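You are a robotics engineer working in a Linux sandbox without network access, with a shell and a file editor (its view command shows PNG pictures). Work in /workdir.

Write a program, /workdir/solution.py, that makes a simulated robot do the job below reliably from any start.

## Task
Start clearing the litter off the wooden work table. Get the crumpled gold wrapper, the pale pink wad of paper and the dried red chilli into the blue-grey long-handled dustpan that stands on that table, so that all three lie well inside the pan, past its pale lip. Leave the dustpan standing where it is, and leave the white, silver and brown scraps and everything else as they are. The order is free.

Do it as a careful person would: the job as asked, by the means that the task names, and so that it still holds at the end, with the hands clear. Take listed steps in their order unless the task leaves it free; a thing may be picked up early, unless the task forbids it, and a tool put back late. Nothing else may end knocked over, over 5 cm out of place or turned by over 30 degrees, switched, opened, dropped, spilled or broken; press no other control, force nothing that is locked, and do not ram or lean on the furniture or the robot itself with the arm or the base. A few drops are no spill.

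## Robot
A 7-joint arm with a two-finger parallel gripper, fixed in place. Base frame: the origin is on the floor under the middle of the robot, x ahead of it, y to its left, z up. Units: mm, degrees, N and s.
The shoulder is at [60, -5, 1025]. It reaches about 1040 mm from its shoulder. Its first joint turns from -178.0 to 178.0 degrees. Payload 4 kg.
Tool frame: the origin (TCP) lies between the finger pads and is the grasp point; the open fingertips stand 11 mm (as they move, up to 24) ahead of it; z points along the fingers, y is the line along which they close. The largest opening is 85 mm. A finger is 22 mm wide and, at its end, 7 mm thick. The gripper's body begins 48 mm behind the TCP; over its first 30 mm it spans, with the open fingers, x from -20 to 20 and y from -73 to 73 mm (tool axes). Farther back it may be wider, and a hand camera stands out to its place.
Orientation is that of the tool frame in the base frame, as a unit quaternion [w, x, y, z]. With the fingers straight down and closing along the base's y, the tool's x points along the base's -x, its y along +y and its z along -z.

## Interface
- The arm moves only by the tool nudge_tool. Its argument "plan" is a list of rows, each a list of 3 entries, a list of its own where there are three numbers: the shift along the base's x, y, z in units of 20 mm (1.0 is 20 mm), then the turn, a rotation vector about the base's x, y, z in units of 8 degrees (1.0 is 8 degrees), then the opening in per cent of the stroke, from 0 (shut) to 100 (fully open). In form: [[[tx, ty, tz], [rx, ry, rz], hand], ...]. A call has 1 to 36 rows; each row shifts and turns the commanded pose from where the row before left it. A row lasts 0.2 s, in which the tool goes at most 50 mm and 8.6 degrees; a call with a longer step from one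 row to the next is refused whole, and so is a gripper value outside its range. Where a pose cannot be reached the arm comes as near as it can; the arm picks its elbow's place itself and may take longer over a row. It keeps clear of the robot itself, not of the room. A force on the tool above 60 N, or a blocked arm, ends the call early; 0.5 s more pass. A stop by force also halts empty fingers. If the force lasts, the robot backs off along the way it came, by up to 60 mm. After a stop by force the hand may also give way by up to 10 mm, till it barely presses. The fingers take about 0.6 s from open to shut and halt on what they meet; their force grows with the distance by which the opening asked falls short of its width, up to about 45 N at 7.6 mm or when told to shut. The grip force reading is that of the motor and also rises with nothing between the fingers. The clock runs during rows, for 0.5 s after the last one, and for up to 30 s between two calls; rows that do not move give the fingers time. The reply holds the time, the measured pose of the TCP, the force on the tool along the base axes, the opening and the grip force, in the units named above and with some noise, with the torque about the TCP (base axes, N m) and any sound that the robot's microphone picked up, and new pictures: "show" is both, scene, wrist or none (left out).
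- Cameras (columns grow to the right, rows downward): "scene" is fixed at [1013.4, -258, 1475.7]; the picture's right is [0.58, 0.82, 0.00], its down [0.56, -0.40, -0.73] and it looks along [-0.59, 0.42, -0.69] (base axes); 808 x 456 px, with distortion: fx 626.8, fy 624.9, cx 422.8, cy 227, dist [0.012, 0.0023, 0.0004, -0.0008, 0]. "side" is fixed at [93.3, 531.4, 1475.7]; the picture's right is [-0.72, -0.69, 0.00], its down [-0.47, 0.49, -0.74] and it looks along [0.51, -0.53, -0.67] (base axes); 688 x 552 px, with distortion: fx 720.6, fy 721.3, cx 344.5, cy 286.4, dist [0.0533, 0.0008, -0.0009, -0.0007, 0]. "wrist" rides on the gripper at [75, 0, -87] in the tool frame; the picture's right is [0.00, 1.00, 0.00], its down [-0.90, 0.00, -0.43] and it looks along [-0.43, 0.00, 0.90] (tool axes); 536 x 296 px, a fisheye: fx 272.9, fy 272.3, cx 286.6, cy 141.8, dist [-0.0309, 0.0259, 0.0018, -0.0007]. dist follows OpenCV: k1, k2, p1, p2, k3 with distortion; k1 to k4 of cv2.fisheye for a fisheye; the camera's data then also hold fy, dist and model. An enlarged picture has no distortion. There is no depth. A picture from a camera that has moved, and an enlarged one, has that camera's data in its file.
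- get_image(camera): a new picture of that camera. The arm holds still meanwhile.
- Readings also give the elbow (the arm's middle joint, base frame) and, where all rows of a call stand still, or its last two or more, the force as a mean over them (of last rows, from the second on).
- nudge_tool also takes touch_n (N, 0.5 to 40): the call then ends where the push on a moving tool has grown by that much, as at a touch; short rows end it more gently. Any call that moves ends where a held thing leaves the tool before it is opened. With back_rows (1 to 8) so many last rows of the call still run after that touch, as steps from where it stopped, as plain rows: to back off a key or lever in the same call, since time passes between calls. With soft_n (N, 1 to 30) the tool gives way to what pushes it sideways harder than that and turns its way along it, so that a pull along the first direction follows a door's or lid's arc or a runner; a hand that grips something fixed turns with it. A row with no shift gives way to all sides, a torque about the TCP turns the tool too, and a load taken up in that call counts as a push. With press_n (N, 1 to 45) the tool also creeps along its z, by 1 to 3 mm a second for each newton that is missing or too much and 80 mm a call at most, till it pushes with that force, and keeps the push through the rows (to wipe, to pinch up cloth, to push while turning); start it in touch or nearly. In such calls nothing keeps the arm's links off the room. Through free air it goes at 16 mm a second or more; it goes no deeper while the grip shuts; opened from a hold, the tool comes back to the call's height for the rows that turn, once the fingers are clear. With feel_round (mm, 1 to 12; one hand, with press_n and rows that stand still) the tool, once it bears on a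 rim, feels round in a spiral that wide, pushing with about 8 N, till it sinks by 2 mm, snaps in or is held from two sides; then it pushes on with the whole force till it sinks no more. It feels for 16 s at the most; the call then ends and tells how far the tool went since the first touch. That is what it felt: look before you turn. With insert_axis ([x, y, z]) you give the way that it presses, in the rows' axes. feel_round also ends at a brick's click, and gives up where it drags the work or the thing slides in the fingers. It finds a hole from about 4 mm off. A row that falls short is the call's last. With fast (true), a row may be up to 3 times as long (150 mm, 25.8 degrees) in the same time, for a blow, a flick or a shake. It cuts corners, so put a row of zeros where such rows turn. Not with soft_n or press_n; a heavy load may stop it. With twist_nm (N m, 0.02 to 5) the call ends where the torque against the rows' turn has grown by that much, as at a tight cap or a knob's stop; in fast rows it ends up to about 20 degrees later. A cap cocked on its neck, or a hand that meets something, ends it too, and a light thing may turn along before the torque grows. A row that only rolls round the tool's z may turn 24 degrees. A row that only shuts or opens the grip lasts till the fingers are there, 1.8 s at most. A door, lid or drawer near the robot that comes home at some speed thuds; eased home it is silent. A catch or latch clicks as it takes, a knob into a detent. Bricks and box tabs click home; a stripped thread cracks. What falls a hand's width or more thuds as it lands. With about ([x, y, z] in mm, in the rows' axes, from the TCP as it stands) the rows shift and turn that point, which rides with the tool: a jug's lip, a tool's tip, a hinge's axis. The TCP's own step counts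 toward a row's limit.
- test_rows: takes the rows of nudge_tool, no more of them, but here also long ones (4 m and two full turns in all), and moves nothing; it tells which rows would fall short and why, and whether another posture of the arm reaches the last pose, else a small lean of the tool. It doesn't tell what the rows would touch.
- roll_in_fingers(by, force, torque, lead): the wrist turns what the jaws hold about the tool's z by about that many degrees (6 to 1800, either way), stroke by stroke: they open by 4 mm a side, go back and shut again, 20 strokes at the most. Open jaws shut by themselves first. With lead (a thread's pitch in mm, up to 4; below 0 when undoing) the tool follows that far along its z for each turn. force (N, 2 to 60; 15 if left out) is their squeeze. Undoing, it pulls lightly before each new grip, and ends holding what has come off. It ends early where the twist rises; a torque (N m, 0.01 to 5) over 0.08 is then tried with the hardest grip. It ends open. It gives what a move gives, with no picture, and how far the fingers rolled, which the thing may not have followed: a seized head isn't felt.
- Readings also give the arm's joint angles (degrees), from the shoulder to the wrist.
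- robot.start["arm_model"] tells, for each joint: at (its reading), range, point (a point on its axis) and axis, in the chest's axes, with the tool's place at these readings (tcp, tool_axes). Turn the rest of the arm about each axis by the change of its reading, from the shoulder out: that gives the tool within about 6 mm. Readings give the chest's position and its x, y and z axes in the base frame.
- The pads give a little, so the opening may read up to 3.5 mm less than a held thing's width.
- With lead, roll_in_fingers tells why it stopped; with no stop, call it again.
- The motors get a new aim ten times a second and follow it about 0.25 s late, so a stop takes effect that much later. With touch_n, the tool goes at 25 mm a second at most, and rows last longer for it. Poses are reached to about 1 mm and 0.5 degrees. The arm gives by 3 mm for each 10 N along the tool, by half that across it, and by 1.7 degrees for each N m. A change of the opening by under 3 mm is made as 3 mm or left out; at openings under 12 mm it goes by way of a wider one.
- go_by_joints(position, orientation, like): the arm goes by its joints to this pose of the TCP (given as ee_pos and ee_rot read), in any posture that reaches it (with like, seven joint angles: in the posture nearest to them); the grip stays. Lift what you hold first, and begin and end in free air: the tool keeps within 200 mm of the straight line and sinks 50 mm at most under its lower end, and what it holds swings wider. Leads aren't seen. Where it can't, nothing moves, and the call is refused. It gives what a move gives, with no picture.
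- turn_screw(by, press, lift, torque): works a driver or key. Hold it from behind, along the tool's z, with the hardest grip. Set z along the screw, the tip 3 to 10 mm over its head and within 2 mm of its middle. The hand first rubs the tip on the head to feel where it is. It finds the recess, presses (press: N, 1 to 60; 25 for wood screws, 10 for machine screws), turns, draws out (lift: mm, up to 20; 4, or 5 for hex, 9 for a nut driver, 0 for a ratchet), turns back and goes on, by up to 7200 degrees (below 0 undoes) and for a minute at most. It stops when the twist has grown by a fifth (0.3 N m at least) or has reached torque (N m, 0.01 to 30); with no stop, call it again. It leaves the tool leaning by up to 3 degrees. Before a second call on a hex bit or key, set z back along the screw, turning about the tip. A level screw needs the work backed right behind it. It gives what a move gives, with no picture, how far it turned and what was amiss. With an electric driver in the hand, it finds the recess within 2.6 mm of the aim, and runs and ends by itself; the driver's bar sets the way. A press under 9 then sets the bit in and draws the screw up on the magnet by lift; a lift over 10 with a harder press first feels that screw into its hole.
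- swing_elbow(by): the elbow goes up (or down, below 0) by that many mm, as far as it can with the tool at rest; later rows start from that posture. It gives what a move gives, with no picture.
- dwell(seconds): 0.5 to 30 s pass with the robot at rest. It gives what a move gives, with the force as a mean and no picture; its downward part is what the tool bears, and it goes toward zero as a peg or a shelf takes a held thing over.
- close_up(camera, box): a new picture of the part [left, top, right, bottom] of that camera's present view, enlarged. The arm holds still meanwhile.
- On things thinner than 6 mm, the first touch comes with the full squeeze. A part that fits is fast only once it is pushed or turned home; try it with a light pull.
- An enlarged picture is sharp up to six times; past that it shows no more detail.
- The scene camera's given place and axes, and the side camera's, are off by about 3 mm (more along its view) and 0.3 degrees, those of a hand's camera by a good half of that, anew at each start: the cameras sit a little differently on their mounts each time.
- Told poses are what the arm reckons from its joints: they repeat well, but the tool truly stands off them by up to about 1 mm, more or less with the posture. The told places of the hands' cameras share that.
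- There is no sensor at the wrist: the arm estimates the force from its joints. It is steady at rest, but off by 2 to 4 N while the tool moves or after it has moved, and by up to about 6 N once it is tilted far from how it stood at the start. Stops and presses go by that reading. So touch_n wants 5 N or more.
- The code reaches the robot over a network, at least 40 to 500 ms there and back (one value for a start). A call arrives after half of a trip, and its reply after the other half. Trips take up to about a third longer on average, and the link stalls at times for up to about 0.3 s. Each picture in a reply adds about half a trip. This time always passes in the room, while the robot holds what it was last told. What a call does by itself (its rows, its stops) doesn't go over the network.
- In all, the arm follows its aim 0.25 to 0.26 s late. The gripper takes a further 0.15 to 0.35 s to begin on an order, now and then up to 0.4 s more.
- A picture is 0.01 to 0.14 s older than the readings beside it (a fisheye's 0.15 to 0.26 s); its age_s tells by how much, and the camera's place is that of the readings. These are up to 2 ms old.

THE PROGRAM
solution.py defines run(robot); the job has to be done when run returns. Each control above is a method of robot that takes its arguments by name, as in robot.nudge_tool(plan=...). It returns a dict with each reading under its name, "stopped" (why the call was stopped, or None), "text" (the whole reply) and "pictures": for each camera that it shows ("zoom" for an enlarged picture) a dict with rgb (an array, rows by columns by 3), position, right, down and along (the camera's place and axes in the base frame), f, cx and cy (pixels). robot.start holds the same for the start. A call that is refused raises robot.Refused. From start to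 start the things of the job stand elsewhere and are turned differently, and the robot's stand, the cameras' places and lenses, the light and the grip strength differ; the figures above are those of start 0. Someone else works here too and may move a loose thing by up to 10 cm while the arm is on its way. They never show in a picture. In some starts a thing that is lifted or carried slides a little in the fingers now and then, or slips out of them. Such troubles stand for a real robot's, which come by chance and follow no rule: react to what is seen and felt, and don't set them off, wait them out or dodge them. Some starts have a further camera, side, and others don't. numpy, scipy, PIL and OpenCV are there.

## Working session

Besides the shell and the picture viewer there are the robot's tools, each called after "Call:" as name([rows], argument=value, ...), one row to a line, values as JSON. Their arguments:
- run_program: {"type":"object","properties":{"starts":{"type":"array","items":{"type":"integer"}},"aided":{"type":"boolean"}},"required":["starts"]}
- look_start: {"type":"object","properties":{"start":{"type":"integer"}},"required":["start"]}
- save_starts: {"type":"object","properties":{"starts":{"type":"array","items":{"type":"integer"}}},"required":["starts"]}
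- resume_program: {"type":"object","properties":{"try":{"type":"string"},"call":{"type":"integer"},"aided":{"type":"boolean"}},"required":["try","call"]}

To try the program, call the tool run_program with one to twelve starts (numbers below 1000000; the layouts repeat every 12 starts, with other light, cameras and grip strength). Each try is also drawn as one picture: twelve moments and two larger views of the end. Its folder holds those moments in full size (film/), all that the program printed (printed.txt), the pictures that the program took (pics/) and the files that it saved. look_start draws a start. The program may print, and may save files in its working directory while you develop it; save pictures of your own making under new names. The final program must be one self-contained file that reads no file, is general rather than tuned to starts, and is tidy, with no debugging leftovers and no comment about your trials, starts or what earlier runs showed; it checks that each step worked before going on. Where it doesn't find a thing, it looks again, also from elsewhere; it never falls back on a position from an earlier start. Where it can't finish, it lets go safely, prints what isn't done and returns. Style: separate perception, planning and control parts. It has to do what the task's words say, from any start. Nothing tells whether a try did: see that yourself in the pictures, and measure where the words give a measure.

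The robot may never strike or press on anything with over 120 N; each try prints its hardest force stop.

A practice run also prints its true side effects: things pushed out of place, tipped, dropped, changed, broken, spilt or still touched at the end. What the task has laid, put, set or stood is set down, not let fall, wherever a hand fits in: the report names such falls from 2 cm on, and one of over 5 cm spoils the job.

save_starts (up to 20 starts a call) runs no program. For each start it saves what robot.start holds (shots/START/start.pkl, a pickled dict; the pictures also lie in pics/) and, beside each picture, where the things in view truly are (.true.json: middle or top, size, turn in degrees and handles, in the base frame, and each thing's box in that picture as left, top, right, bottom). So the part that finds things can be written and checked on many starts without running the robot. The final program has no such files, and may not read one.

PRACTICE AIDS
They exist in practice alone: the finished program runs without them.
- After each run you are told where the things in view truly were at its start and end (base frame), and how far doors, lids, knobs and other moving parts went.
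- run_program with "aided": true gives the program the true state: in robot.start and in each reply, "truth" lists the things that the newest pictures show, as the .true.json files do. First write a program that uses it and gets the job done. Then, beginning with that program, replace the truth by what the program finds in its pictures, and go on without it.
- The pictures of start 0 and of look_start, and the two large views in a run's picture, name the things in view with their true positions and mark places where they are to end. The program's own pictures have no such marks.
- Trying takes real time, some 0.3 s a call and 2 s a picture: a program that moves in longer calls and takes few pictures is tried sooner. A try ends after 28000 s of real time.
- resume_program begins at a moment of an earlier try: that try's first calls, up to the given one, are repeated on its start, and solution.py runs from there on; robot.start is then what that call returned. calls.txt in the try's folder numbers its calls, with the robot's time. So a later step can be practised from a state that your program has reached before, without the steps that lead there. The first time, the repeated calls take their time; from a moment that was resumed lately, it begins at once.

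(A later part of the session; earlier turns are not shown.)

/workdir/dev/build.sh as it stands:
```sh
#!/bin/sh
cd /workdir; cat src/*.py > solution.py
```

Call:
run_program(starts=[111,112,113,114,115,116,117,118,119,120,121,122])

```text
start 111: the program ran to its end; ended at 164 s after 93 calls; force stops 0; side effects: none; picture: runs/026_start111/film.png
truly, at the start (base frame, mm): paper wad middle [514.0, -474.0, 793.0], turned 136.0 degrees; blue dustpan top [680.0, -270.0, 783.0], turned -90.0 degrees; toffee wrapper middle [333.0, 62.0, 791.0], turned -9.0 degrees; dried chilli middle [389.0, -497.0, 786.0], turned 74.0 degrees; blue dustpan middle [727.0, -270.0, 1223.0], turned -90.0 degrees; paper wad middle [610.0, 40.0, 796.0], turned -35.0 degrees; foil shred middle [670.0, -80.0, 783.0], turned -113.0 degrees; grey bin lid button middle [816.0, 5.0, 1079.0], slid to -0.0 (shut 0.0, open 4.0); left work table drawer middle [506.0, -257.0, 662.0], slid to 0.0 (shut 0.0, open 330.0)
truly, at the end (base frame, mm): paper wad middle [692.0, -223.0, 796.0], turned 99.0 degrees; blue dustpan top [680.0, -270.0, 783.0], turned -90.0 degrees; toffee wrapper middle [699.0, -287.0, 794.0], turned -63.0 degrees; dried chilli middle [631.0, -251.0, 789.0], turned 93.0 degrees; blue dustpan middle [727.0, -270.0, 1223.0], turned -90.0 degrees; foil shred middle [670.0, -80.0, 783.0], turned -113.0 degrees; seed husk middle [700.0, -480.0, 783.0], turned 28.0 degrees; bristles middle [874.0, -206.0, 810.0], turned to -0.9 degrees (shut -50.0, open 50.0); grey bin lid button middle [816.0, 5.0, 1079.0], slid to -0.0 (shut 0.0, open 4.0); bristles middle [874.0, -206.0, 790.0], turned to 0.0 degrees (shut -50.0, open 50.0); left work table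 drawer middle [506.0, -257.0, 662.0], slid to 0.0 (shut 0.0, open 330.0); paper scrap middle [595.0, -570.0, 781.0], its own corners [[607.0, -594.0, 780.0], [613.0, -570.0, 783.0], [600.0, -536.0, 786.0], [568.0, -580.0, 780.0]], 100% lying open; paper wad middle [610.0, 40.0, 796.0], turned -35.0 degrees; bristles middle [931.0, -206.0, 810.0], turned to -0.9 degrees (shut -50.0, open 50.0); bristles middle [931.0, -206.0, 790.0], turned to 0.0 degrees (shut -50.0, open 50.0); grey bin middle [893.0, -3.0, 930.0], turned -90.0 degrees
truly, parts that move: grey bin lid button slides from 0 (shut) to 4 (open) mm: -0 at the start, -0 to -0 on the way, -0 at the end; left work table drawer slides from 0 (shut) to 330 (open) mm: 0 at the start, 0 to 0 on the way, 0 at the end; bristles turns from -50 (shut) to 50 (open) degrees: -0.9 at the start, -0.9 to -0.9 on the way, -0.9 at the end; bristles turns from -50 (shut) to 50 (open) degrees: 0 at the start, 0 to 0 on the way, 0 at the end; bristles turns from -50 (shut) to 50 (open) degrees: -0.9 at the start, -0.9 to -0.9 on the way, -0.9 at the end; bristles turns from -50 (shut) to 50 (open) degrees: 0 at the start, 0 to 0 on the way, 0 at the end; bristles turns from -50 (shut) to 50 (open) degrees: -0.9 at the start, -0.9 to -0.9 on the way, -0.9 at the end; bristles turns from -50 (shut) to 50 (open) degrees: -0.9 at the start, -0.9 to -0.9 on the way, -0.9 at the end
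All three pieces lie well inside the dustpan.

start 112: the program ran to its end; ended at 184 s after 86 calls; force stops 0; side effects: none; picture: runs/026_start112/film.png
truly, at the start (base frame, mm): paper wad middle [694.0, -44.0, 793.0], turned 141.0 degrees; blue dustpan top [636.0, 325.0, 783.0], turned -45.0 degrees; toffee wrapper middle [232.0, 423.0, 791.0], turned 174.0 degrees; dried chilli middle [330.0, 200.0, 786.0], turned -175.0 degrees; blue dustpan middle [669.0, 358.0, 1223.0], turned -45.0 degrees; paper wad middle [368.0, 495.0, 796.0], turned 10.0 degrees; foil shred middle [495.0, 453.0, 783.0], turned -68.0 degrees; grey bin lid button middle [538.0, 616.0, 1079.0], slid to -0.0 (shut 0.0, open 4.0); left work table drawer middle [505.0, 211.0, 662.0], slid to 0.0 (shut 0.0, open 330.0)
truly, at the end (base frame, mm): paper wad middle [598.0, 378.0, 796.0], turned 101.0 degrees; blue dustpan top [636.0, 325.0, 783.0], turned -45.0 degrees; toffee wrapper middle [638.0, 260.0, 794.0], turned 172.0 degrees; dried chilli middle [599.0, 331.0, 789.0], turned 162.0 degrees; blue dustpan middle [669.0, 358.0, 1223.0], turned -45.0 degrees; seed husk middle [799.0, 191.0, 783.0], turned 73.0 degrees; foil shred middle [495.0, 453.0, 783.0], turned -68.0 degrees; bristles middle [729.0, 507.0, 810.0], turned to -0.9 degrees (shut -50.0, open 50.0); paper scrap middle [788.0, 53.0, 781.0], its own corners [[814.0, 44.0, 780.0], [802.0, 66.0, 783.0], [768.0, 80.0, 786.0], [776.0, 26.0, 780.0]], 100% lying open; bristles middle [729.0, 508.0, 790.0], turned to 0.0 degrees (shut -50.0, open 50.0); grey bin lid button middle [538.0, 616.0, 1079.0], slid to -0.0 (shut 0.0, open 4.0); left work table drawer middle [505.0, 211.0, 662.0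], slid to 0.0 (shut 0.0, open 330.0); paper wad middle [933.0, 269.0, 797.0], turned 135.0 degrees; bristles middle [769.0, 548.0, 810.0], turned to -0.9 degrees (shut -50.0, open 50.0); bristles middle [769.0, 548.0, 790.0], turned to 0.0 degrees (shut -50.0, open 50.0); paper wad middle [368.0, 495.0, 796.0], turned 10.0 degrees
truly, parts that move: grey bin lid button slides from 0 (shut) to 4 (open) mm: -0 at the start, -0 to -0 on the way, -0 at the end; left work table drawer slides from 0 (shut) to 330 (open) mm: 0 at the start, 0 to 0 on the way, 0 at the end; bristles turns from -50 (shut) to 50 (open) degrees: -0.9 at the start, -0.9 to -0.9 on the way, -0.9 at the end; bristles turns from -50 (shut) to 50 (open) degrees: 0 at the start, 0 to 0 on the way, 0 at the end; bristles turns from -50 (shut) to 50 (open) degrees: -0.9 at the start, -0.9 to -0.9 on the way, -0.9 at the end; bristles turns from -50 (shut) to 50 (open) degrees: 0 at the start, 0 to 0 on the way, 0 at the end; bristles turns from -50 (shut) to 50 (open) degrees: -0.9 at the start, -0.9 to -0.9 on the way, -0.9 at the end; bristles turns from -50 (shut) to 50 (open) degrees: 0 at the start, 0 to 0 on the way, 0 at the end
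All three pieces lie well inside the dustpan.

start 113: the program ran to its end; ended at 161 s after 85 calls; force stops 0; side effects: none; picture: runs/026_start113/film.png
truly, at the start (base frame, mm): paper wad middle [541.0, 101.0, 793.0], turned -15.0 degrees; blue dustpan top [601.0, 361.0, 783.0], turned -45.0 degrees; toffee wrapper middle [338.0, 123.0, 791.0], turned 104.0 degrees; dried chilli middle [669.0, 137.0, 786.0], turned -5.0 degrees; blue dustpan middle [634.0, 394.0, 1223.0], turned -45.0 degrees; foil shred middle [460.0, 488.0, 783.0], turned -68.0 degrees; paper wad middle [332.0, 530.0, 796.0], turned 10.0 degrees; grey bin lid button middle [503.0, 651.0, 1079.0], slid to -0.0 (shut 0.0, open 4.0); left work table drawer middle [469.0, 246.0, 662.0], slid to 0.0 (shut 0.0, open 330.0)
truly, at the end (base frame, mm): paper wad middle [567.0, 396.0, 796.0], turned -92.0 degrees; blue dustpan top [601.0, 361.0, 783.0], turned -45.0 degrees; toffee wrapper middle [583.0, 298.0, 794.0], turned 113.0 degrees; dried chilli middle [610.0, 345.0, 789.0], turned -15.0 degrees; blue dustpan middle [634.0, 394.0, 1223.0], turned -45.0 degrees; grey bin lid button middle [503.0, 651.0, 1079.0], slid to -0.0 (shut 0.0, open 4.0); foil shred middle [460.0, 488.0, 783.0], turned -68.0 degrees; grey bin lid middle [569.0, 718.0, 1086.0], turned to 0.8 degrees (shut 0.0, open 92.0)
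truly, parts that move: grey bin lid button slides from 0 (shut) to 4 (open) mm: -0 at the start, -0 to -0 on the way, -0 at the end; left work table drawer slides from 0 (shut) to 330 (open) mm: 0 at the start, 0 to 0 on the way, 0 at the end; bristles turns from -50 (shut) to 50 (open) degrees: -0.9 at the start, -0.9 to -0.9 on the way, -0.9 at the end; bristles turns from -50 (shut) to 50 (open) degrees: 0 at the start, 0 to 0 on the way, 0 at the end; bristles turns from -50 (shut) to 50 (open) degrees: -0.9 at the start, -0.9 to -0.9 on the way, -0.9 at the end; bristles turns from -50 (shut) to 50 (open) degrees: 0 at the start, 0 to 0 on the way, 0 at the end; bristles turns from -50 (shut) to 50 (open) degrees: -0.9 at the start, -0.9 to -0.9 on the way, -0.9 at the end; bristles turns from -50 (shut) to 50 (open) degrees: 0 at the start, 0 to 0 on the way, 0 at the end
All three pieces lie well inside the dustpan.

start 114: the program ran to its end; ended at 153 s after 87 calls; force stops 0; side effects: none; picture: runs/026_start114/film.png
truly, at the start (base frame, mm): paper wad middle [665.0, -139.0, 793.0], turned -106.0 degrees; blue dustpan top [636.0, 325.0, 783.0], turned -45.0 degrees; toffee wrapper middle [234.0, 230.0, 791.0], turned -168.0 degrees; dried chilli middle [326.0, 120.0, 786.0], turned -24.0 degrees
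truly, at the end (base frame, mm): paper wad middle [618.0, 373.0, 796.0], turned -95.0 degrees; blue dustpan top [636.0, 325.0, 783.0], turned -45.0 degrees; toffee wrapper middle [643.0, 267.0, 794.0], turned 147.0 degrees; dried chilli middle [645.0, 309.0, 789.0], turned -19.0 degrees; blue dustpan middle [669.0, 358.0, 1223.0], turned -45.0 degrees; seed husk middle [799.0, 191.0, 783.0], turned 73.0 degrees; foil shred middle [495.0, 453.0, 783.0], turned -68.0 degrees; bristles middle [729.0, 507.0, 810.0], turned to -0.9 degrees (shut -50.0, open 50.0); paper scrap middle [788.0, 53.0, 781.0], its own corners [[814.0, 44.0, 780.0], [802.0, 66.0, 783.0], [768.0, 80.0, 786.0], [776.0, 26.0, 780.0]], 100% lying open; bristles middle [729.0, 508.0, 790.0], turned to 0.0 degrees (shut -50.0, open 50.0); paper wad middle [933.0, 269.0, 797.0], turned 135.0 degrees; grey bin lid button middle [538.0, 616.0, 1079.0], slid to -0.0 (shut 0.0, open 4.0); bristles middle [769.0, 548.0, 810.0], turned to -0.9 degrees (shut -50.0, open 50.0); bristles middle [769.0, 548.0, 790.0], turned to 0.0 degrees (shut -50.0, open 50.0); paper wad middle [368.0, 495.0, 796.0], turned 10.0 degrees; grey bin middle [598.0, 664.0, 930.0], turned -45.0 degrees
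truly, parts that move: grey bin lid button slides from 0 (shut) to 4 (open) mm: -0 at the start, -0 to -0 on the way, -0 at the end; bristles turns from -50 (shut) to 50 (open) degrees: -0.9 at the start, -0.9 to -0.9 on the way, -0.9 at the end; bristles turns from -50 (shut) to 50 (open) degrees: 0 at the start, 0 to 0 on the way, 0 at the end; bristles turns from -50 (shut) to 50 (open) degrees: -0.9 at the start, -0.9 to -0.9 on the way, -0.9 at the end; bristles turns from -50 (shut) to 50 (open) degrees: 0 at the start, 0 to 0 on the way, 0 at the end; bristles turns from -50 (shut) to 50 (open) degrees: -0.9 at the start, -0.9 to -0.9 on the way, -0.9 at the end; bristles turns from -50 (shut) to 50 (open) degrees: 0 at the start, 0 to 0 on the way, 0 at the end
All three pieces lie well inside the dustpan.

start 115: the program ran to its end; ended at 207 s after 94 calls; force stops 0; side effects: none; picture: runs/026_start115/film.png
truly, at the start (base frame, mm): paper wad middle [800.0, -18.0, 793.0], turned 53.0 degrees; blue dustpan top [743.0, 312.0, 783.0], turned 139.0 degrees; toffee wrapper middle [358.0, 195.0, 791.0], turned 148.0 degrees; dried chilli middle [431.0, 102.0, 786.0], turned 55.0 degrees
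truly, at the end (base frame, mm): paper wad middle [690.0, 345.0, 796.0], turned 144.0 degrees; blue dustpan top [744.0, 312.0, 783.0], turned 139.0 degrees; toffee wrapper middle [772.0, 344.0, 794.0], turned 78.0 degrees; dried chilli middle [732.0, 354.0, 789.0], turned 95.0 degrees; blue dustpan middle [713.0, 277.0, 1223.0], turned 139.0 degrees; grey bin lid button middle [609.0, 616.0, 1079.0], slid to -0.0 (shut 0.0, open 4.0); grey bin lid middle [676.0, 683.0, 1086.0], turned to 0.8 degrees (shut 0.0, open 92.0); grey bin middle [669.0, 664.0, 930.0], turned -45.0 degrees; foil shred middle [566.0, 453.0, 783.0], turned -68.0 degrees; paper wad middle [438.0, 495.0, 796.0], turned 10.0 degrees; bristles middle [799.0, 507.0, 810.0], turned to -0.9 degrees (shut -50.0, open 50.0); bristles middle [799.0, 508.0, 790.0], turned to 0.0 degrees (shut -50.0, open 50.0)
truly, parts that move: grey bin lid button slides from 0 (shut) to 4 (open) mm: -0 at the start, -0 to -0 on the way, -0 at the end; grey bin lid turns from 0 (shut) to 92 (open) degrees: 0.8 at the start, 0.8 to 0.8 on the way, 0.8 at the end; bristles turns from -50 (shut) to 50 (open) degrees: -0.9 at the start, -0.9 to -0.9 on the way, -0.9 at the end; bristles turns from -50 (shut) to 50 (open) degrees: 0 at the start, 0 to 0 on the way, 0 at the end; bristles turns from -50 (shut) to 50 (open) degrees: -0.9 at the start, -0.9 to -0.9 on the way, -0.9 at the end; bristles turns from -50 (shut) to 50 (open) degrees: 0 at the start, 0 to 0 on the way, 0 at the end; bristles turns from -50 (shut) to 50 (open) degrees: -0.9 at the start, -0.9 to -0.9 on the way, -0.9 at the end; bristles turns from -50 (shut) to 50 (open) degrees: 0 at the start, 0 to 0 on the way, 0 at the end
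All three pieces lie well inside the dustpan.

start 116: the program ran to its end; ended at 169 s after 90 calls; force stops 0; side effects: none; picture: runs/026_start116/film.png
truly, at the start (base frame, mm): paper wad middle [613.0, -71.0, 793.0], turned 179.0 degrees; blue dustpan top [601.0, 361.0, 783.0], turned -45.0 degrees; toffee wrapper middle [216.0, 402.0, 791.0], turned -140.0 degrees; dried chilli middle [461.0, 192.0, 786.0], turned -81.0 degrees; paper scrap middle [753.0, 88.0, 781.0], its own corners [[778.0, 79.0, 780.0], [766.0, 101.0, 783.0], [733.0, 116.0, 786.0], [741.0, 61.0, 780.0]], 100% lying open; seed husk middle [764.0, 226.0, 783.0], turned 73.0 degrees; blue dustpan middle [634.0, 394.0, 1223.0], turned -45.0 degrees; seed husk middle [856.0, -35.0, 783.0], turned -21.0 degrees
truly, at the end (base frame, mm): paper wad middle [651.0, 332.0, 796.0], turned 177.0 degrees; blue dustpan top [601.0, 361.0, 783.0], turned -45.0 degrees; toffee wrapper middle [546.0, 346.0, 794.0], turned 116.0 degrees; dried chilli middle [607.0, 327.0, 789.0], turned -75.0 degrees; blue dustpan middle [634.0, 394.0, 1223.0], turned -45.0 degrees; seed husk middle [764.0, 226.0, 783.0], turned 73.0 degrees; foil shred middle [460.0, 488.0, 783.0], turned -68.0 degrees; bristles middle [693.0, 543.0, 810.0], turned to -0.9 degrees (shut -50.0, open 50.0); paper scrap middle [753.0, 88.0, 781.0], its own corners [[778.0, 79.0, 780.0], [766.0, 101.0, 783.0], [733.0, 116.0, 786.0], [741.0, 61.0, 780.0]], 100% lying open; bristles middle [693.0, 543.0, 790.0], turned to 0.0 degrees (shut -50.0, open 50.0); paper wad middle [898.0, 304.0, 797.0], turned 135.0 degrees; grey bin lid button middle [503.0, 651.0, 1079.0], slid to -0.0 (shut 0.0, open 4.0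); bristles middle [734.0, 583.0, 810.0], turned to -0.9 degrees (shut -50.0, open 50.0); bristles middle [734.0, 583.0, 790.0], turned to 0.0 degrees (shut -50.0, open 50.0); paper wad middle [332.0, 530.0, 796.0], turned 10.0 degrees; grey bin middle [563.0, 700.0, 930.0], turned -45.0 degrees
truly, parts that move: grey bin lid button slides from 0 (shut) to 4 (open) mm: -0 at the start, -0 to -0 on the way, -0 at the end; bristles turns from -50 (shut) to 50 (open) degrees: -0.9 at the start, -0.9 to -0.9 on the way, -0.9 at the end; bristles turns from -50 (shut) to 50 (open) degrees: 0 at the start, 0 to 0 on the way, 0 at the end; bristles turns from -50 (shut) to 50 (open) degrees: -0.9 at the start, -0.9 to -0.9 on the way, -0.9 at the end; bristles turns from -50 (shut) to 50 (open) degrees: 0 at the start, 0 to 0 on the way, 0 at the end
All three pieces lie well inside the dustpan.

start 117: the program ran to its end; ended at 163 s after 88 calls; force stops 0; side effects: none; picture: runs/026_start117/film.png
truly, at the start (base frame, mm): paper wad middle [713.0, -178.0, 793.0], turned 134.0 degrees; blue dustpan top [601.0, 361.0, 783.0], turned -45.0 degrees; toffee wrapper middle [103.0, 357.0, 791.0], turned 78.0 degrees; dried chilli middle [642.0, 144.0, 786.0], turned 24.0 degrees; blue dustpan middle [634.0, 394.0, 1223.0], turned -45.0 degrees; paper scrap middle [753.0, 88.0, 781.0], its own corners [[778.0, 79.0, 780.0], [766.0, 101.0, 783.0], [733.0, 116.0, 786.0], [741.0, 61.0, 780.0]], 100% lying open; seed husk middle [764.0, 226.0, 783.0], turned 73.0 degrees
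truly, at the end (base frame, mm): paper wad middle [641.0, 332.0, 796.0], turned 116.0 degrees; blue dustpan top [601.0, 361.0, 783.0], turned -45.0 degrees; toffee wrapper middle [557.0, 376.0, 794.0], turned 131.0 degrees; dried chilli middle [575.0, 313.0, 789.0], turned -45.0 degrees; blue dustpan middle [634.0, 394.0, 1223.0], turned -45.0 degrees; grey bin lid button middle [503.0, 651.0, 1079.0], slid to -0.0 (shut 0.0, open 4.0); foil shred middle [460.0, 488.0, 783.0], turned -68.0 degrees; grey bin lid middle [569.0, 718.0, 1086.0], turned to 0.8 degrees (shut 0.0, open 92.0)
truly, parts that move: grey bin lid button slides from 0 (shut) to 4 (open) mm: -0 at the start, -0 to -0 on the way, -0 at the end; bristles turns from -50 (shut) to 50 (open) degrees: -0.9 at the start, -0.9 to -0.9 on the way, -0.9 at the end; bristles turns from -50 (shut) to 50 (open) degrees: 0 at the start, 0 to 0 on the way, 0 at the end; bristles turns from -50 (shut) to 50 (open) degrees: -0.9 at the start, -0.9 to -0.9 on the way, -0.9 at the end; bristles turns from -50 (shut) to 50 (open) degrees: 0 at the start, 0 to 0 on the way, 0 at the end; bristles turns from -50 (shut) to 50 (open) degrees: -0.9 at the start, -0.9 to -0.9 on the way, -0.9 at the end; bristles turns from -50 (shut) to 50 (open) degrees: 0 at the start, 0 to 0 on the way, 0 at the end; grey bin lid turns from 0 (shut) to 92 (open) degrees: 0.8 at the start, 0.8 to 0.8 on the way, 0.8 at the end
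All three pieces lie well inside the dustpan.

start 118: the program ran to its end; ended at 161 s after 93 calls; force stops 0; side effects: none; picture: runs/026_start118/film.png
truly, at the start (base frame, mm): paper wad middle [675.0, -170.0, 793.0], turned 151.0 degrees; blue dustpan top [636.0, 325.0, 783.0], turned -45.0 degrees; toffee wrapper middle [243.0, 423.0, 791.0], turned -43.0 degrees; dried chilli middle [420.0, 41.0, 786.0], turned 95.0 degrees; blue dustpan middle [669.0, 358.0, 1223.0], turned -45.0 degrees; foil shred middle [495.0, 453.0, 783.0], turned -68.0 degrees; paper wad middle [368.0, 495.0, 796.0], turned 10.0 degrees; grey bin lid button middle [538.0, 616.0, 1079.0], slid to -0.0 (shut 0.0, open 4.0); bristles middle [729.0, 507.0, 810.0], turned to -0.9 degrees (shut -50.0, open 50.0); grey bin middle [598.0, 664.0, 930.0], turned -45.0 degrees
truly, at the end (base frame, mm): paper wad middle [678.0, 305.0, 796.0], turned 105.0 degrees; blue dustpan top [636.0, 325.0, 783.0], turned -45.0 degrees; toffee wrapper middle [624.0, 342.0, 794.0], turned -32.0 degrees; dried chilli middle [592.0, 303.0, 789.0], turned 131.0 degrees; blue dustpan middle [669.0, 358.0, 1223.0], turned -45.0 degrees; seed husk middle [799.0, 191.0, 783.0], turned 73.0 degrees; foil shred middle [495.0, 453.0, 783.0], turned -68.0 degrees; bristles middle [729.0, 507.0, 810.0], turned to -0.9 degrees (shut -50.0, open 50.0); paper scrap middle [788.0, 53.0, 781.0], its own corners [[814.0, 44.0, 780.0], [802.0, 66.0, 783.0], [768.0, 80.0, 786.0], [776.0, 26.0, 780.0]], 100% lying open; bristles middle [729.0, 508.0, 790.0], turned to 0.0 degrees (shut -50.0, open 50.0); grey bin lid button middle [538.0, 616.0, 1079.0], slid to -0.0 (shut 0.0, open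 4.0); paper wad middle [933.0, 269.0, 797.0], turned 135.0 degrees; bristles middle [769.0, 548.0, 810.0], turned to -0.9 degrees (shut -50.0, open 50.0); bristles middle [769.0, 548.0, 790.0], turned to 0.0 degrees (shut -50.0, open 50.0); paper wad middle [368.0, 495.0, 796.0], turned 10.0 degrees; grey bin middle [598.0, 664.0, 930.0], turned -45.0 degrees
truly, parts that move: grey bin lid button slides from 0 (shut) to 4 (open) mm: -0 at the start, -0 to -0 on the way, -0 at the end; bristles turns from -50 (shut) to 50 (open) degrees: -0.9 at the start, -0.9 to -0.9 on the way, -0.9 at the end; grey bin lid turns from 0 (shut) to 92 (open) degrees: 0.8 at the start, 0.8 to 0.8 on the way, 0.8 at the end; bristles turns from -50 (shut) to 50 (open) degrees: -0.9 at the start, -0.9 to -0.9 on the way, -0.9 at the end; bristles turns from -50 (shut) to 50 (open) degrees: 0 at the start, 0 to 0 on the way, 0 at the end; bristles turns from -50 (shut) to 50 (open) degrees: -0.9 at the start, -0.9 to -0.9 on the way, -0.9 at the end; bristles turns from -50 (shut) to 50 (open) degrees: 0 at the start, 0 to 0 on the way, 0 at the end; bristles turns from -50 (shut) to 50 (open) degrees: -0.9 at the start, -0.9 to -0.9 on the way, -0.9 at the end
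All three pieces lie well inside the dustpan.

start 119: the program ran to its end; ended at 144 s after 87 calls; force stops 0; side effects: none; picture: runs/026_start119/film.png
truly, at the start (base frame, mm): paper wad middle [819.0, 109.0, 793.0], turned 126.0 degrees; blue dustpan top [636.0, 325.0, 783.0], turned -45.0 degrees; toffee wrapper middle [319.0, 291.0, 791.0], turned 19.0 degrees; dried chilli middle [316.0, 159.0, 786.0], turned 92.0 degrees; blue dustpan middle [669.0, 358.0, 1223.0], turned -45.0 degrees; foil shred middle [495.0, 453.0, 783.0], turned -68.0 degrees; paper wad middle [368.0, 495.0, 796.0], turned 10.0 degrees; grey bin lid button middle [538.0, 616.0, 1079.0], slid to -0.0 (shut 0.0, open 4.0); seed husk middle [799.0, 191.0, 783.0], turned 73.0 degrees; bristles middle [729.0, 507.0, 810.0], turned to -0.9 degrees (shut -50.0, open 50.0)
truly, at the end (base frame, mm): paper wad middle [680.0, 296.0, 796.0], turned 112.0 degrees; blue dustpan top [636.0, 325.0, 783.0], turned -45.0 degrees; toffee wrapper middle [619.0, 349.0, 794.0], turned -44.0 degrees; dried chilli middle [590.0, 305.0, 789.0], turned 131.0 degrees; blue dustpan middle [669.0, 358.0, 1223.0], turned -45.0 degrees; seed husk middle [799.0, 191.0, 783.0], turned 73.0 degrees; foil shred middle [495.0, 453.0, 783.0], turned -68.0 degrees; bristles middle [729.0, 507.0, 810.0], turned to -0.9 degrees (shut -50.0, open 50.0); paper scrap middle [788.0, 53.0, 781.0], its own corners [[814.0, 44.0, 780.0], [802.0, 66.0, 783.0], [768.0, 80.0, 786.0], [776.0, 26.0, 780.0]], 100% lying open; bristles middle [729.0, 508.0, 790.0], turned to 0.0 degrees (shut -50.0, open 50.0); paper wad middle [933.0, 269.0, 797.0], turned 135.0 degrees; grey bin lid button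 middle [538.0, 616.0, 1079.0], slid to -0.0 (shut 0.0, open 4.0); bristles middle [769.0, 548.0, 810.0], turned to -0.9 degrees (shut -50.0, open 50.0); bristles middle [769.0, 548.0, 790.0], turned to 0.0 degrees (shut -50.0, open 50.0); paper wad middle [368.0, 495.0, 796.0], turned 10.0 degrees; grey bin middle [598.0, 664.0, 930.0], turned -45.0 degrees
truly, parts that move: grey bin lid button slides from 0 (shut) to 4 (open) mm: -0 at the start, -0 to -0 on the way, -0 at the end; bristles turns from -50 (shut) to 50 (open) degrees: -0.9 at the start, -0.9 to -0.9 on the way, -0.9 at the end; grey bin lid turns from 0 (shut) to 92 (open) degrees: 0.8 at the start, 0.8 to 0.8 on the way, 0.8 at the end; bristles turns from -50 (shut) to 50 (open) degrees: -0.9 at the start, -0.9 to -0.9 on the way, -0.9 at the end; bristles turns from -50 (shut) to 50 (open) degrees: 0 at the start, 0 to 0 on the way, 0 at the end; bristles turns from -50 (shut) to 50 (open) degrees: -0.9 at the start, -0.9 to -0.9 on the way, -0.9 at the end; bristles turns from -50 (shut) to 50 (open) degrees: 0 at the start, 0 to 0 on the way, 0 at the end; bristles turns from -50 (shut) to 50 (open) degrees: -0.9 at the start, -0.9 to -0.9 on the way, -0.9 at the end
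All three pieces lie well inside the dustpan.

start 120: the program ran to its end; ended at 146 s after 88 calls; force stops 0; side effects: none; picture: runs/026_start120/film.png
truly, at the start (base frame, mm): paper wad middle [665.0, 6.0, 793.0], turned -177.0 degrees; blue dustpan top [636.0, 325.0, 783.0], turned -45.0 degrees; toffee wrapper middle [515.0, 108.0, 791.0], turned -127.0 degrees; dried chilli middle [448.0, 119.0, 786.0], turned -138.0 degrees; blue dustpan middle [669.0, 358.0, 1223.0], turned -45.0 degrees; foil shred middle [495.0, 453.0, 783.0], turned -68.0 degrees; paper scrap middle [788.0, 53.0, 781.0], its own corners [[814.0, 44.0, 780.0], [802.0, 66.0, 783.0], [768.0, 80.0, 786.0], [776.0, 26.0, 780.0]], 100% lying open; seed husk middle [799.0, 191.0, 783.0], turned 73.0 degrees; paper wad middle [368.0, 495.0, 796.0], turned 10.0 degrees
truly, at the end (base frame, mm): paper wad middle [664.0, 298.0, 796.0], turned -168.0 degrees; blue dustpan top [636.0, 325.0, 783.0], turned -45.0 degrees; toffee wrapper middle [575.0, 326.0, 794.0], turned -135.0 degrees; dried chilli middle [620.0, 301.0, 789.0], turned -93.0 degrees; blue dustpan middle [669.0, 358.0, 1223.0], turned -45.0 degrees; seed husk middle [799.0, 191.0, 783.0], turned 73.0 degrees; foil shred middle [495.0, 453.0, 783.0], turned -68.0 degrees; bristles middle [729.0, 507.0, 810.0], turned to -0.9 degrees (shut -50.0, open 50.0); paper scrap middle [788.0, 53.0, 781.0], its own corners [[814.0, 44.0, 780.0], [802.0, 66.0, 783.0], [768.0, 80.0, 786.0], [776.0, 26.0, 780.0]], 100% lying open; bristles middle [729.0, 508.0, 790.0], turned to 0.0 degrees (shut -50.0, open 50.0); grey bin lid button middle [538.0, 616.0, 1079.0], slid to -0.0 (shut 0.0, open 4.0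); paper wad middle [933.0, 269.0, 797.0], turned 135.0 degrees; bristles middle [769.0, 548.0, 810.0], turned to -0.9 degrees (shut -50.0, open 50.0); bristles middle [769.0, 548.0, 790.0], turned to 0.0 degrees (shut -50.0, open 50.0); paper wad middle [368.0, 495.0, 796.0], turned 10.0 degrees; grey bin middle [598.0, 664.0, 930.0], turned -45.0 degrees
truly, parts that move: grey bin lid button slides from 0 (shut) to 4 (open) mm: -0 at the start, -0 to -0 on the way, -0 at the end; grey bin lid turns from 0 (shut) to 92 (open) degrees: 0.8 at the start, 0.8 to 0.8 on the way, 0.8 at the end; bristles turns from -50 (shut) to 50 (open) degrees: -0.9 at the start, -0.9 to -0.9 on the way, -0.9 at the end; bristles turns from -50 (shut) to 50 (open) degrees: 0 at the start, 0 to 0 on the way, 0 at the end; bristles turns from -50 (shut) to 50 (open) degrees: -0.9 at the start, -0.9 to -0.9 on the way, -0.9 at the end; bristles turns from -50 (shut) to 50 (open) degrees: 0 at the start, 0 to 0 on the way, 0 at the end; bristles turns from -50 (shut) to 50 (open) degrees: -0.9 at the start, -0.9 to -0.9 on the way, -0.9 at the end
All three pieces lie well inside the dustpan.

start 121: the program ran to its end; ended at 184 s after 115 calls; force stops 0; side effects: none; picture: runs/026_start121/film.png
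truly, at the start (base frame, mm): paper wad middle [622.0, 112.0, 793.0], turned 113.0 degrees; blue dustpan top [636.0, 396.0, 783.0], turned -45.0 degrees; toffee wrapper middle [361.0, 181.0, 791.0], turned -87.0 degrees; dried chilli middle [426.0, 314.0, 786.0], turned 48.0 degrees; paper wad middle [368.0, 566.0, 796.0], turned 10.0 degrees; foil shred middle [495.0, 523.0, 783.0], turned -68.0 degrees; grey bin lid button middle [538.0, 687.0, 1079.0], slid to -0.0 (shut 0.0, open 4.0)
truly, at the end (base frame, mm): paper wad middle [597.0, 431.0, 797.0], turned 82.0 degrees; blue dustpan top [636.0, 396.0, 783.0], turned -45.0 degrees; toffee wrapper middle [653.0, 336.0, 794.0], turned -23.0 degrees; dried chilli middle [657.0, 380.0, 789.0], turned 1.0 degrees; blue dustpan middle [669.0, 429.0, 1223.0], turned -45.0 degrees; foil shred middle [495.0, 523.0, 783.0], turned -68.0 degrees; grey bin lid button middle [538.0, 687.0, 1079.0], slid to -0.0 (shut 0.0, open 4.0); bristles middle [729.0, 578.0, 810.0], turned to -0.9 degrees (shut -50.0, open 50.0); bristles middle [729.0, 578.0, 790.0], turned to 0.0 degrees (shut -50.0, open 50.0); seed husk middle [799.0, 262.0, 783.0], turned 73.0 degrees; paper wad middle [368.0, 566.0, 796.0], turned 10.0 degrees; grey bin middle [598.0, 735.0, 930.0], turned -45.0 degrees; bristles middle [769.0, 619.0, 810.0], turned to -0.9 degrees (shut -50.0, open 50.0); grey bin lid middle [605.0, 753.0, 1086.0], turned to 0.8 degrees (shut 0.0, open 92.0); bristles middle [769.0, 619.0, 790.0], turned to 0.0 degrees (shut -50.0, open 50.0); paper scrap middle [788.0, 123.0, 781.0], its own corners [[814.0, 115.0, 780.0], [802.0, 136.0, 783.0], [768.0, 151.0, 786.0], [776.0, 97.0, 780.0]], 100% lying open
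truly, parts that move: grey bin lid button slides from 0 (shut) to 4 (open) mm: -0 at the start, -0 to -0 on the way, -0 at the end; bristles turns from -50 (shut) to 50 (open) degrees: -0.9 at the start, -0.9 to -0.9 on the way, -0.9 at the end; bristles turns from -50 (shut) to 50 (open) degrees: 0 at the start, 0 to 0 on the way, 0 at the end; bristles turns from -50 (shut) to 50 (open) degrees: -0.9 at the start, -0.9 to -0.9 on the way, -0.9 at the end; bristles turns from -50 (shut) to 50 (open) degrees: 0 at the start, 0 to 0 on the way, 0 at the end; bristles turns from -50 (shut) to 50 (open) degrees: -0.9 at the start, -0.9 to -0.9 on the way, -0.9 at the end; bristles turns from -50 (shut) to 50 (open) degrees: 0 at the start, 0 to 0 on the way, 0 at the end; grey bin lid turns from 0 (shut) to 92 (open) degrees: 0.8 at the start, 0.8 to 0.8 on the way, 0.8 at the end
gold wrapper: the arm didn't get there: stopped in row 14: the held thing left the tool; the commanded pose is now the measured one
All three pieces lie well inside the dustpan.

start 122: the program ran to its end; ended at 166 s after 90 calls; force stops 0; side effects: none; picture: runs/026_start122/film.png
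truly, at the start (base frame, mm): paper wad middle [604.0, -95.0, 793.0], turned -94.0 degrees; blue dustpan top [672.0, 361.0, 783.0], turned -45.0 degrees; toffee wrapper middle [553.0, 229.0, 791.0], turned -85.0 degrees; dried chilli middle [447.0, 146.0, 786.0], turned 23.0 degrees
truly, at the end (base frame, mm): paper wad middle [637.0, 401.0, 796.0], turned -96.0 degrees; blue dustpan top [672.0, 361.0, 783.0], turned -45.0 degrees; toffee wrapper middle [675.0, 308.0, 794.0], turned -46.0 degrees; dried chilli middle [660.0, 349.0, 789.0], turned -18.0 degrees; blue dustpan middle [705.0, 394.0, 1223.0], turned -45.0 degrees; foil shred middle [530.0, 488.0, 783.0], turned -68.0 degrees; grey bin lid button middle [573.0, 651.0, 1079.0], slid to -0.0 (shut 0.0, open 4.0); bristles middle [764.0, 543.0, 810.0], turned to -0.9 degrees (shut -50.0, open 50.0); bristles middle [764.0, 543.0, 790.0], turned to 0.0 degrees (shut -50.0, open 50.0); paper wad middle [403.0, 530.0, 796.0], turned 10.0 degrees; seed husk middle [834.0, 226.0, 783.0], turned 73.0 degrees; grey bin middle [633.0, 700.0, 930.0], turned -45.0 degrees; bristles middle [805.0, 583.0, 810.0], turned to -0.9 degrees (shut -50.0, open 50.0); grey bin lid middle [640.0, 718.0, 1086.0], turned to 0.8 degrees (shut 0.0, open 92.0); bristles middle [804.0, 583.0, 790.0], turned to 0.0 degrees (shut -50.0, open 50.0); paper scrap middle [824.0, 88.0, 781.0], its own corners [[849.0, 79.0, 780.0], [837.0, 101.0, 783.0], [803.0, 116.0, 786.0], [812.0, 61.0, 780.0]], 100% lying open
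truly, parts that move: grey bin lid button slides from 0 (shut) to 4 (open) mm: -0 at the start, -0 to -0 on the way, -0 at the end; bristles turns from -50 (shut) to 50 (open) degrees: -0.9 at the start, -0.9 to -0.9 on the way, -0.9 at the end; bristles turns from -50 (shut) to 50 (open) degrees: 0 at the start, 0 to 0 on the way, 0 at the end; bristles turns from -50 (shut) to 50 (open) degrees: -0.9 at the start, -0.9 to -0.9 on the way, -0.9 at the end; bristles turns from -50 (shut) to 50 (open) degrees: 0 at the start, 0 to 0 on the way, 0 at the end; bristles turns from -50 (shut) to 50 (open) degrees: -0.9 at the start, -0.9 to -0.9 on the way, -0.9 at the end; bristles turns from -50 (shut) to 50 (open) degrees: 0 at the start, 0 to 0 on the way, 0 at the end; grey bin lid turns from 0 (shut) to 92 (open) degrees: 0.8 at the start, 0.8 to 0.8 on the way, 0.8 at the end
All three pieces lie well inside the dustpan.
```

```bash
cd /workdir; sh dev/build.sh; python3 dev/sum.py 026
```

```text
026_start111 P0.88/-0 chil14 >14 wrap60 >60 wad21 >21 P0.73/1 i34 i58 i40 minq0.97
026_start112 P0.92/3 chil14 >14 wrap60 >59(dz-3) wad23 >23 P0.79/0 i33 i29 i19 minq0.96
026_start113 P0.92/1 chil14 >14 wrap60 >60 wad22 >21 P0.93/0 i40 i20 i41 minq0.94
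026_start114 P0.94/5 chil14 >14 wrap61 >61 wad20 >20 P0.77/1 i44 i39 i41 minq0.34
026_start115 P0.83/-6 chil14 >14 wrap59 >59 wad23 >22 P0.8/0 i30 i24 i23 minq0.98
026_start116 P0.71/-2 i-149 chil14 >14 wrap60 >59 wad22 >22 P0.63/1 i36 i31 i35 minq0.97
026_start117 P0.92/3 chil14 >14 wrap61 >59 wad23 >23 P0.93/1 i33 i43 i43 minq0.97
026_start118 P0.93/5 chil14 >14 wrap60 >59 wad21 >21 P0.79/0 i36 i61 i49 minq0.98
026_start119 P0.92/-1 chil14 >14 wrap60 >60 wad23 >23 P0.77/1 i34 i50 i44 minq0.98
026_start120 P0.93/6 chil14 >14 wrap60 >60 wad21 >21 P0.57/1 i30 i29 i52 minq0.97
026_start121 P0.91/6 chil14 >14 wrap60 !!gold wrapper  row 14: the held thing left the tool [571. 296. 843.  78.   0 wrap60 >60 wad20 >20 P0.7/1 i31 i32 i31 minq0.99
026_start122 P0.93/6 i-113 chil14 >14 wrap60 >60 wad20 >20 P0.75/0 i18 i34 i27 minq0.94
```

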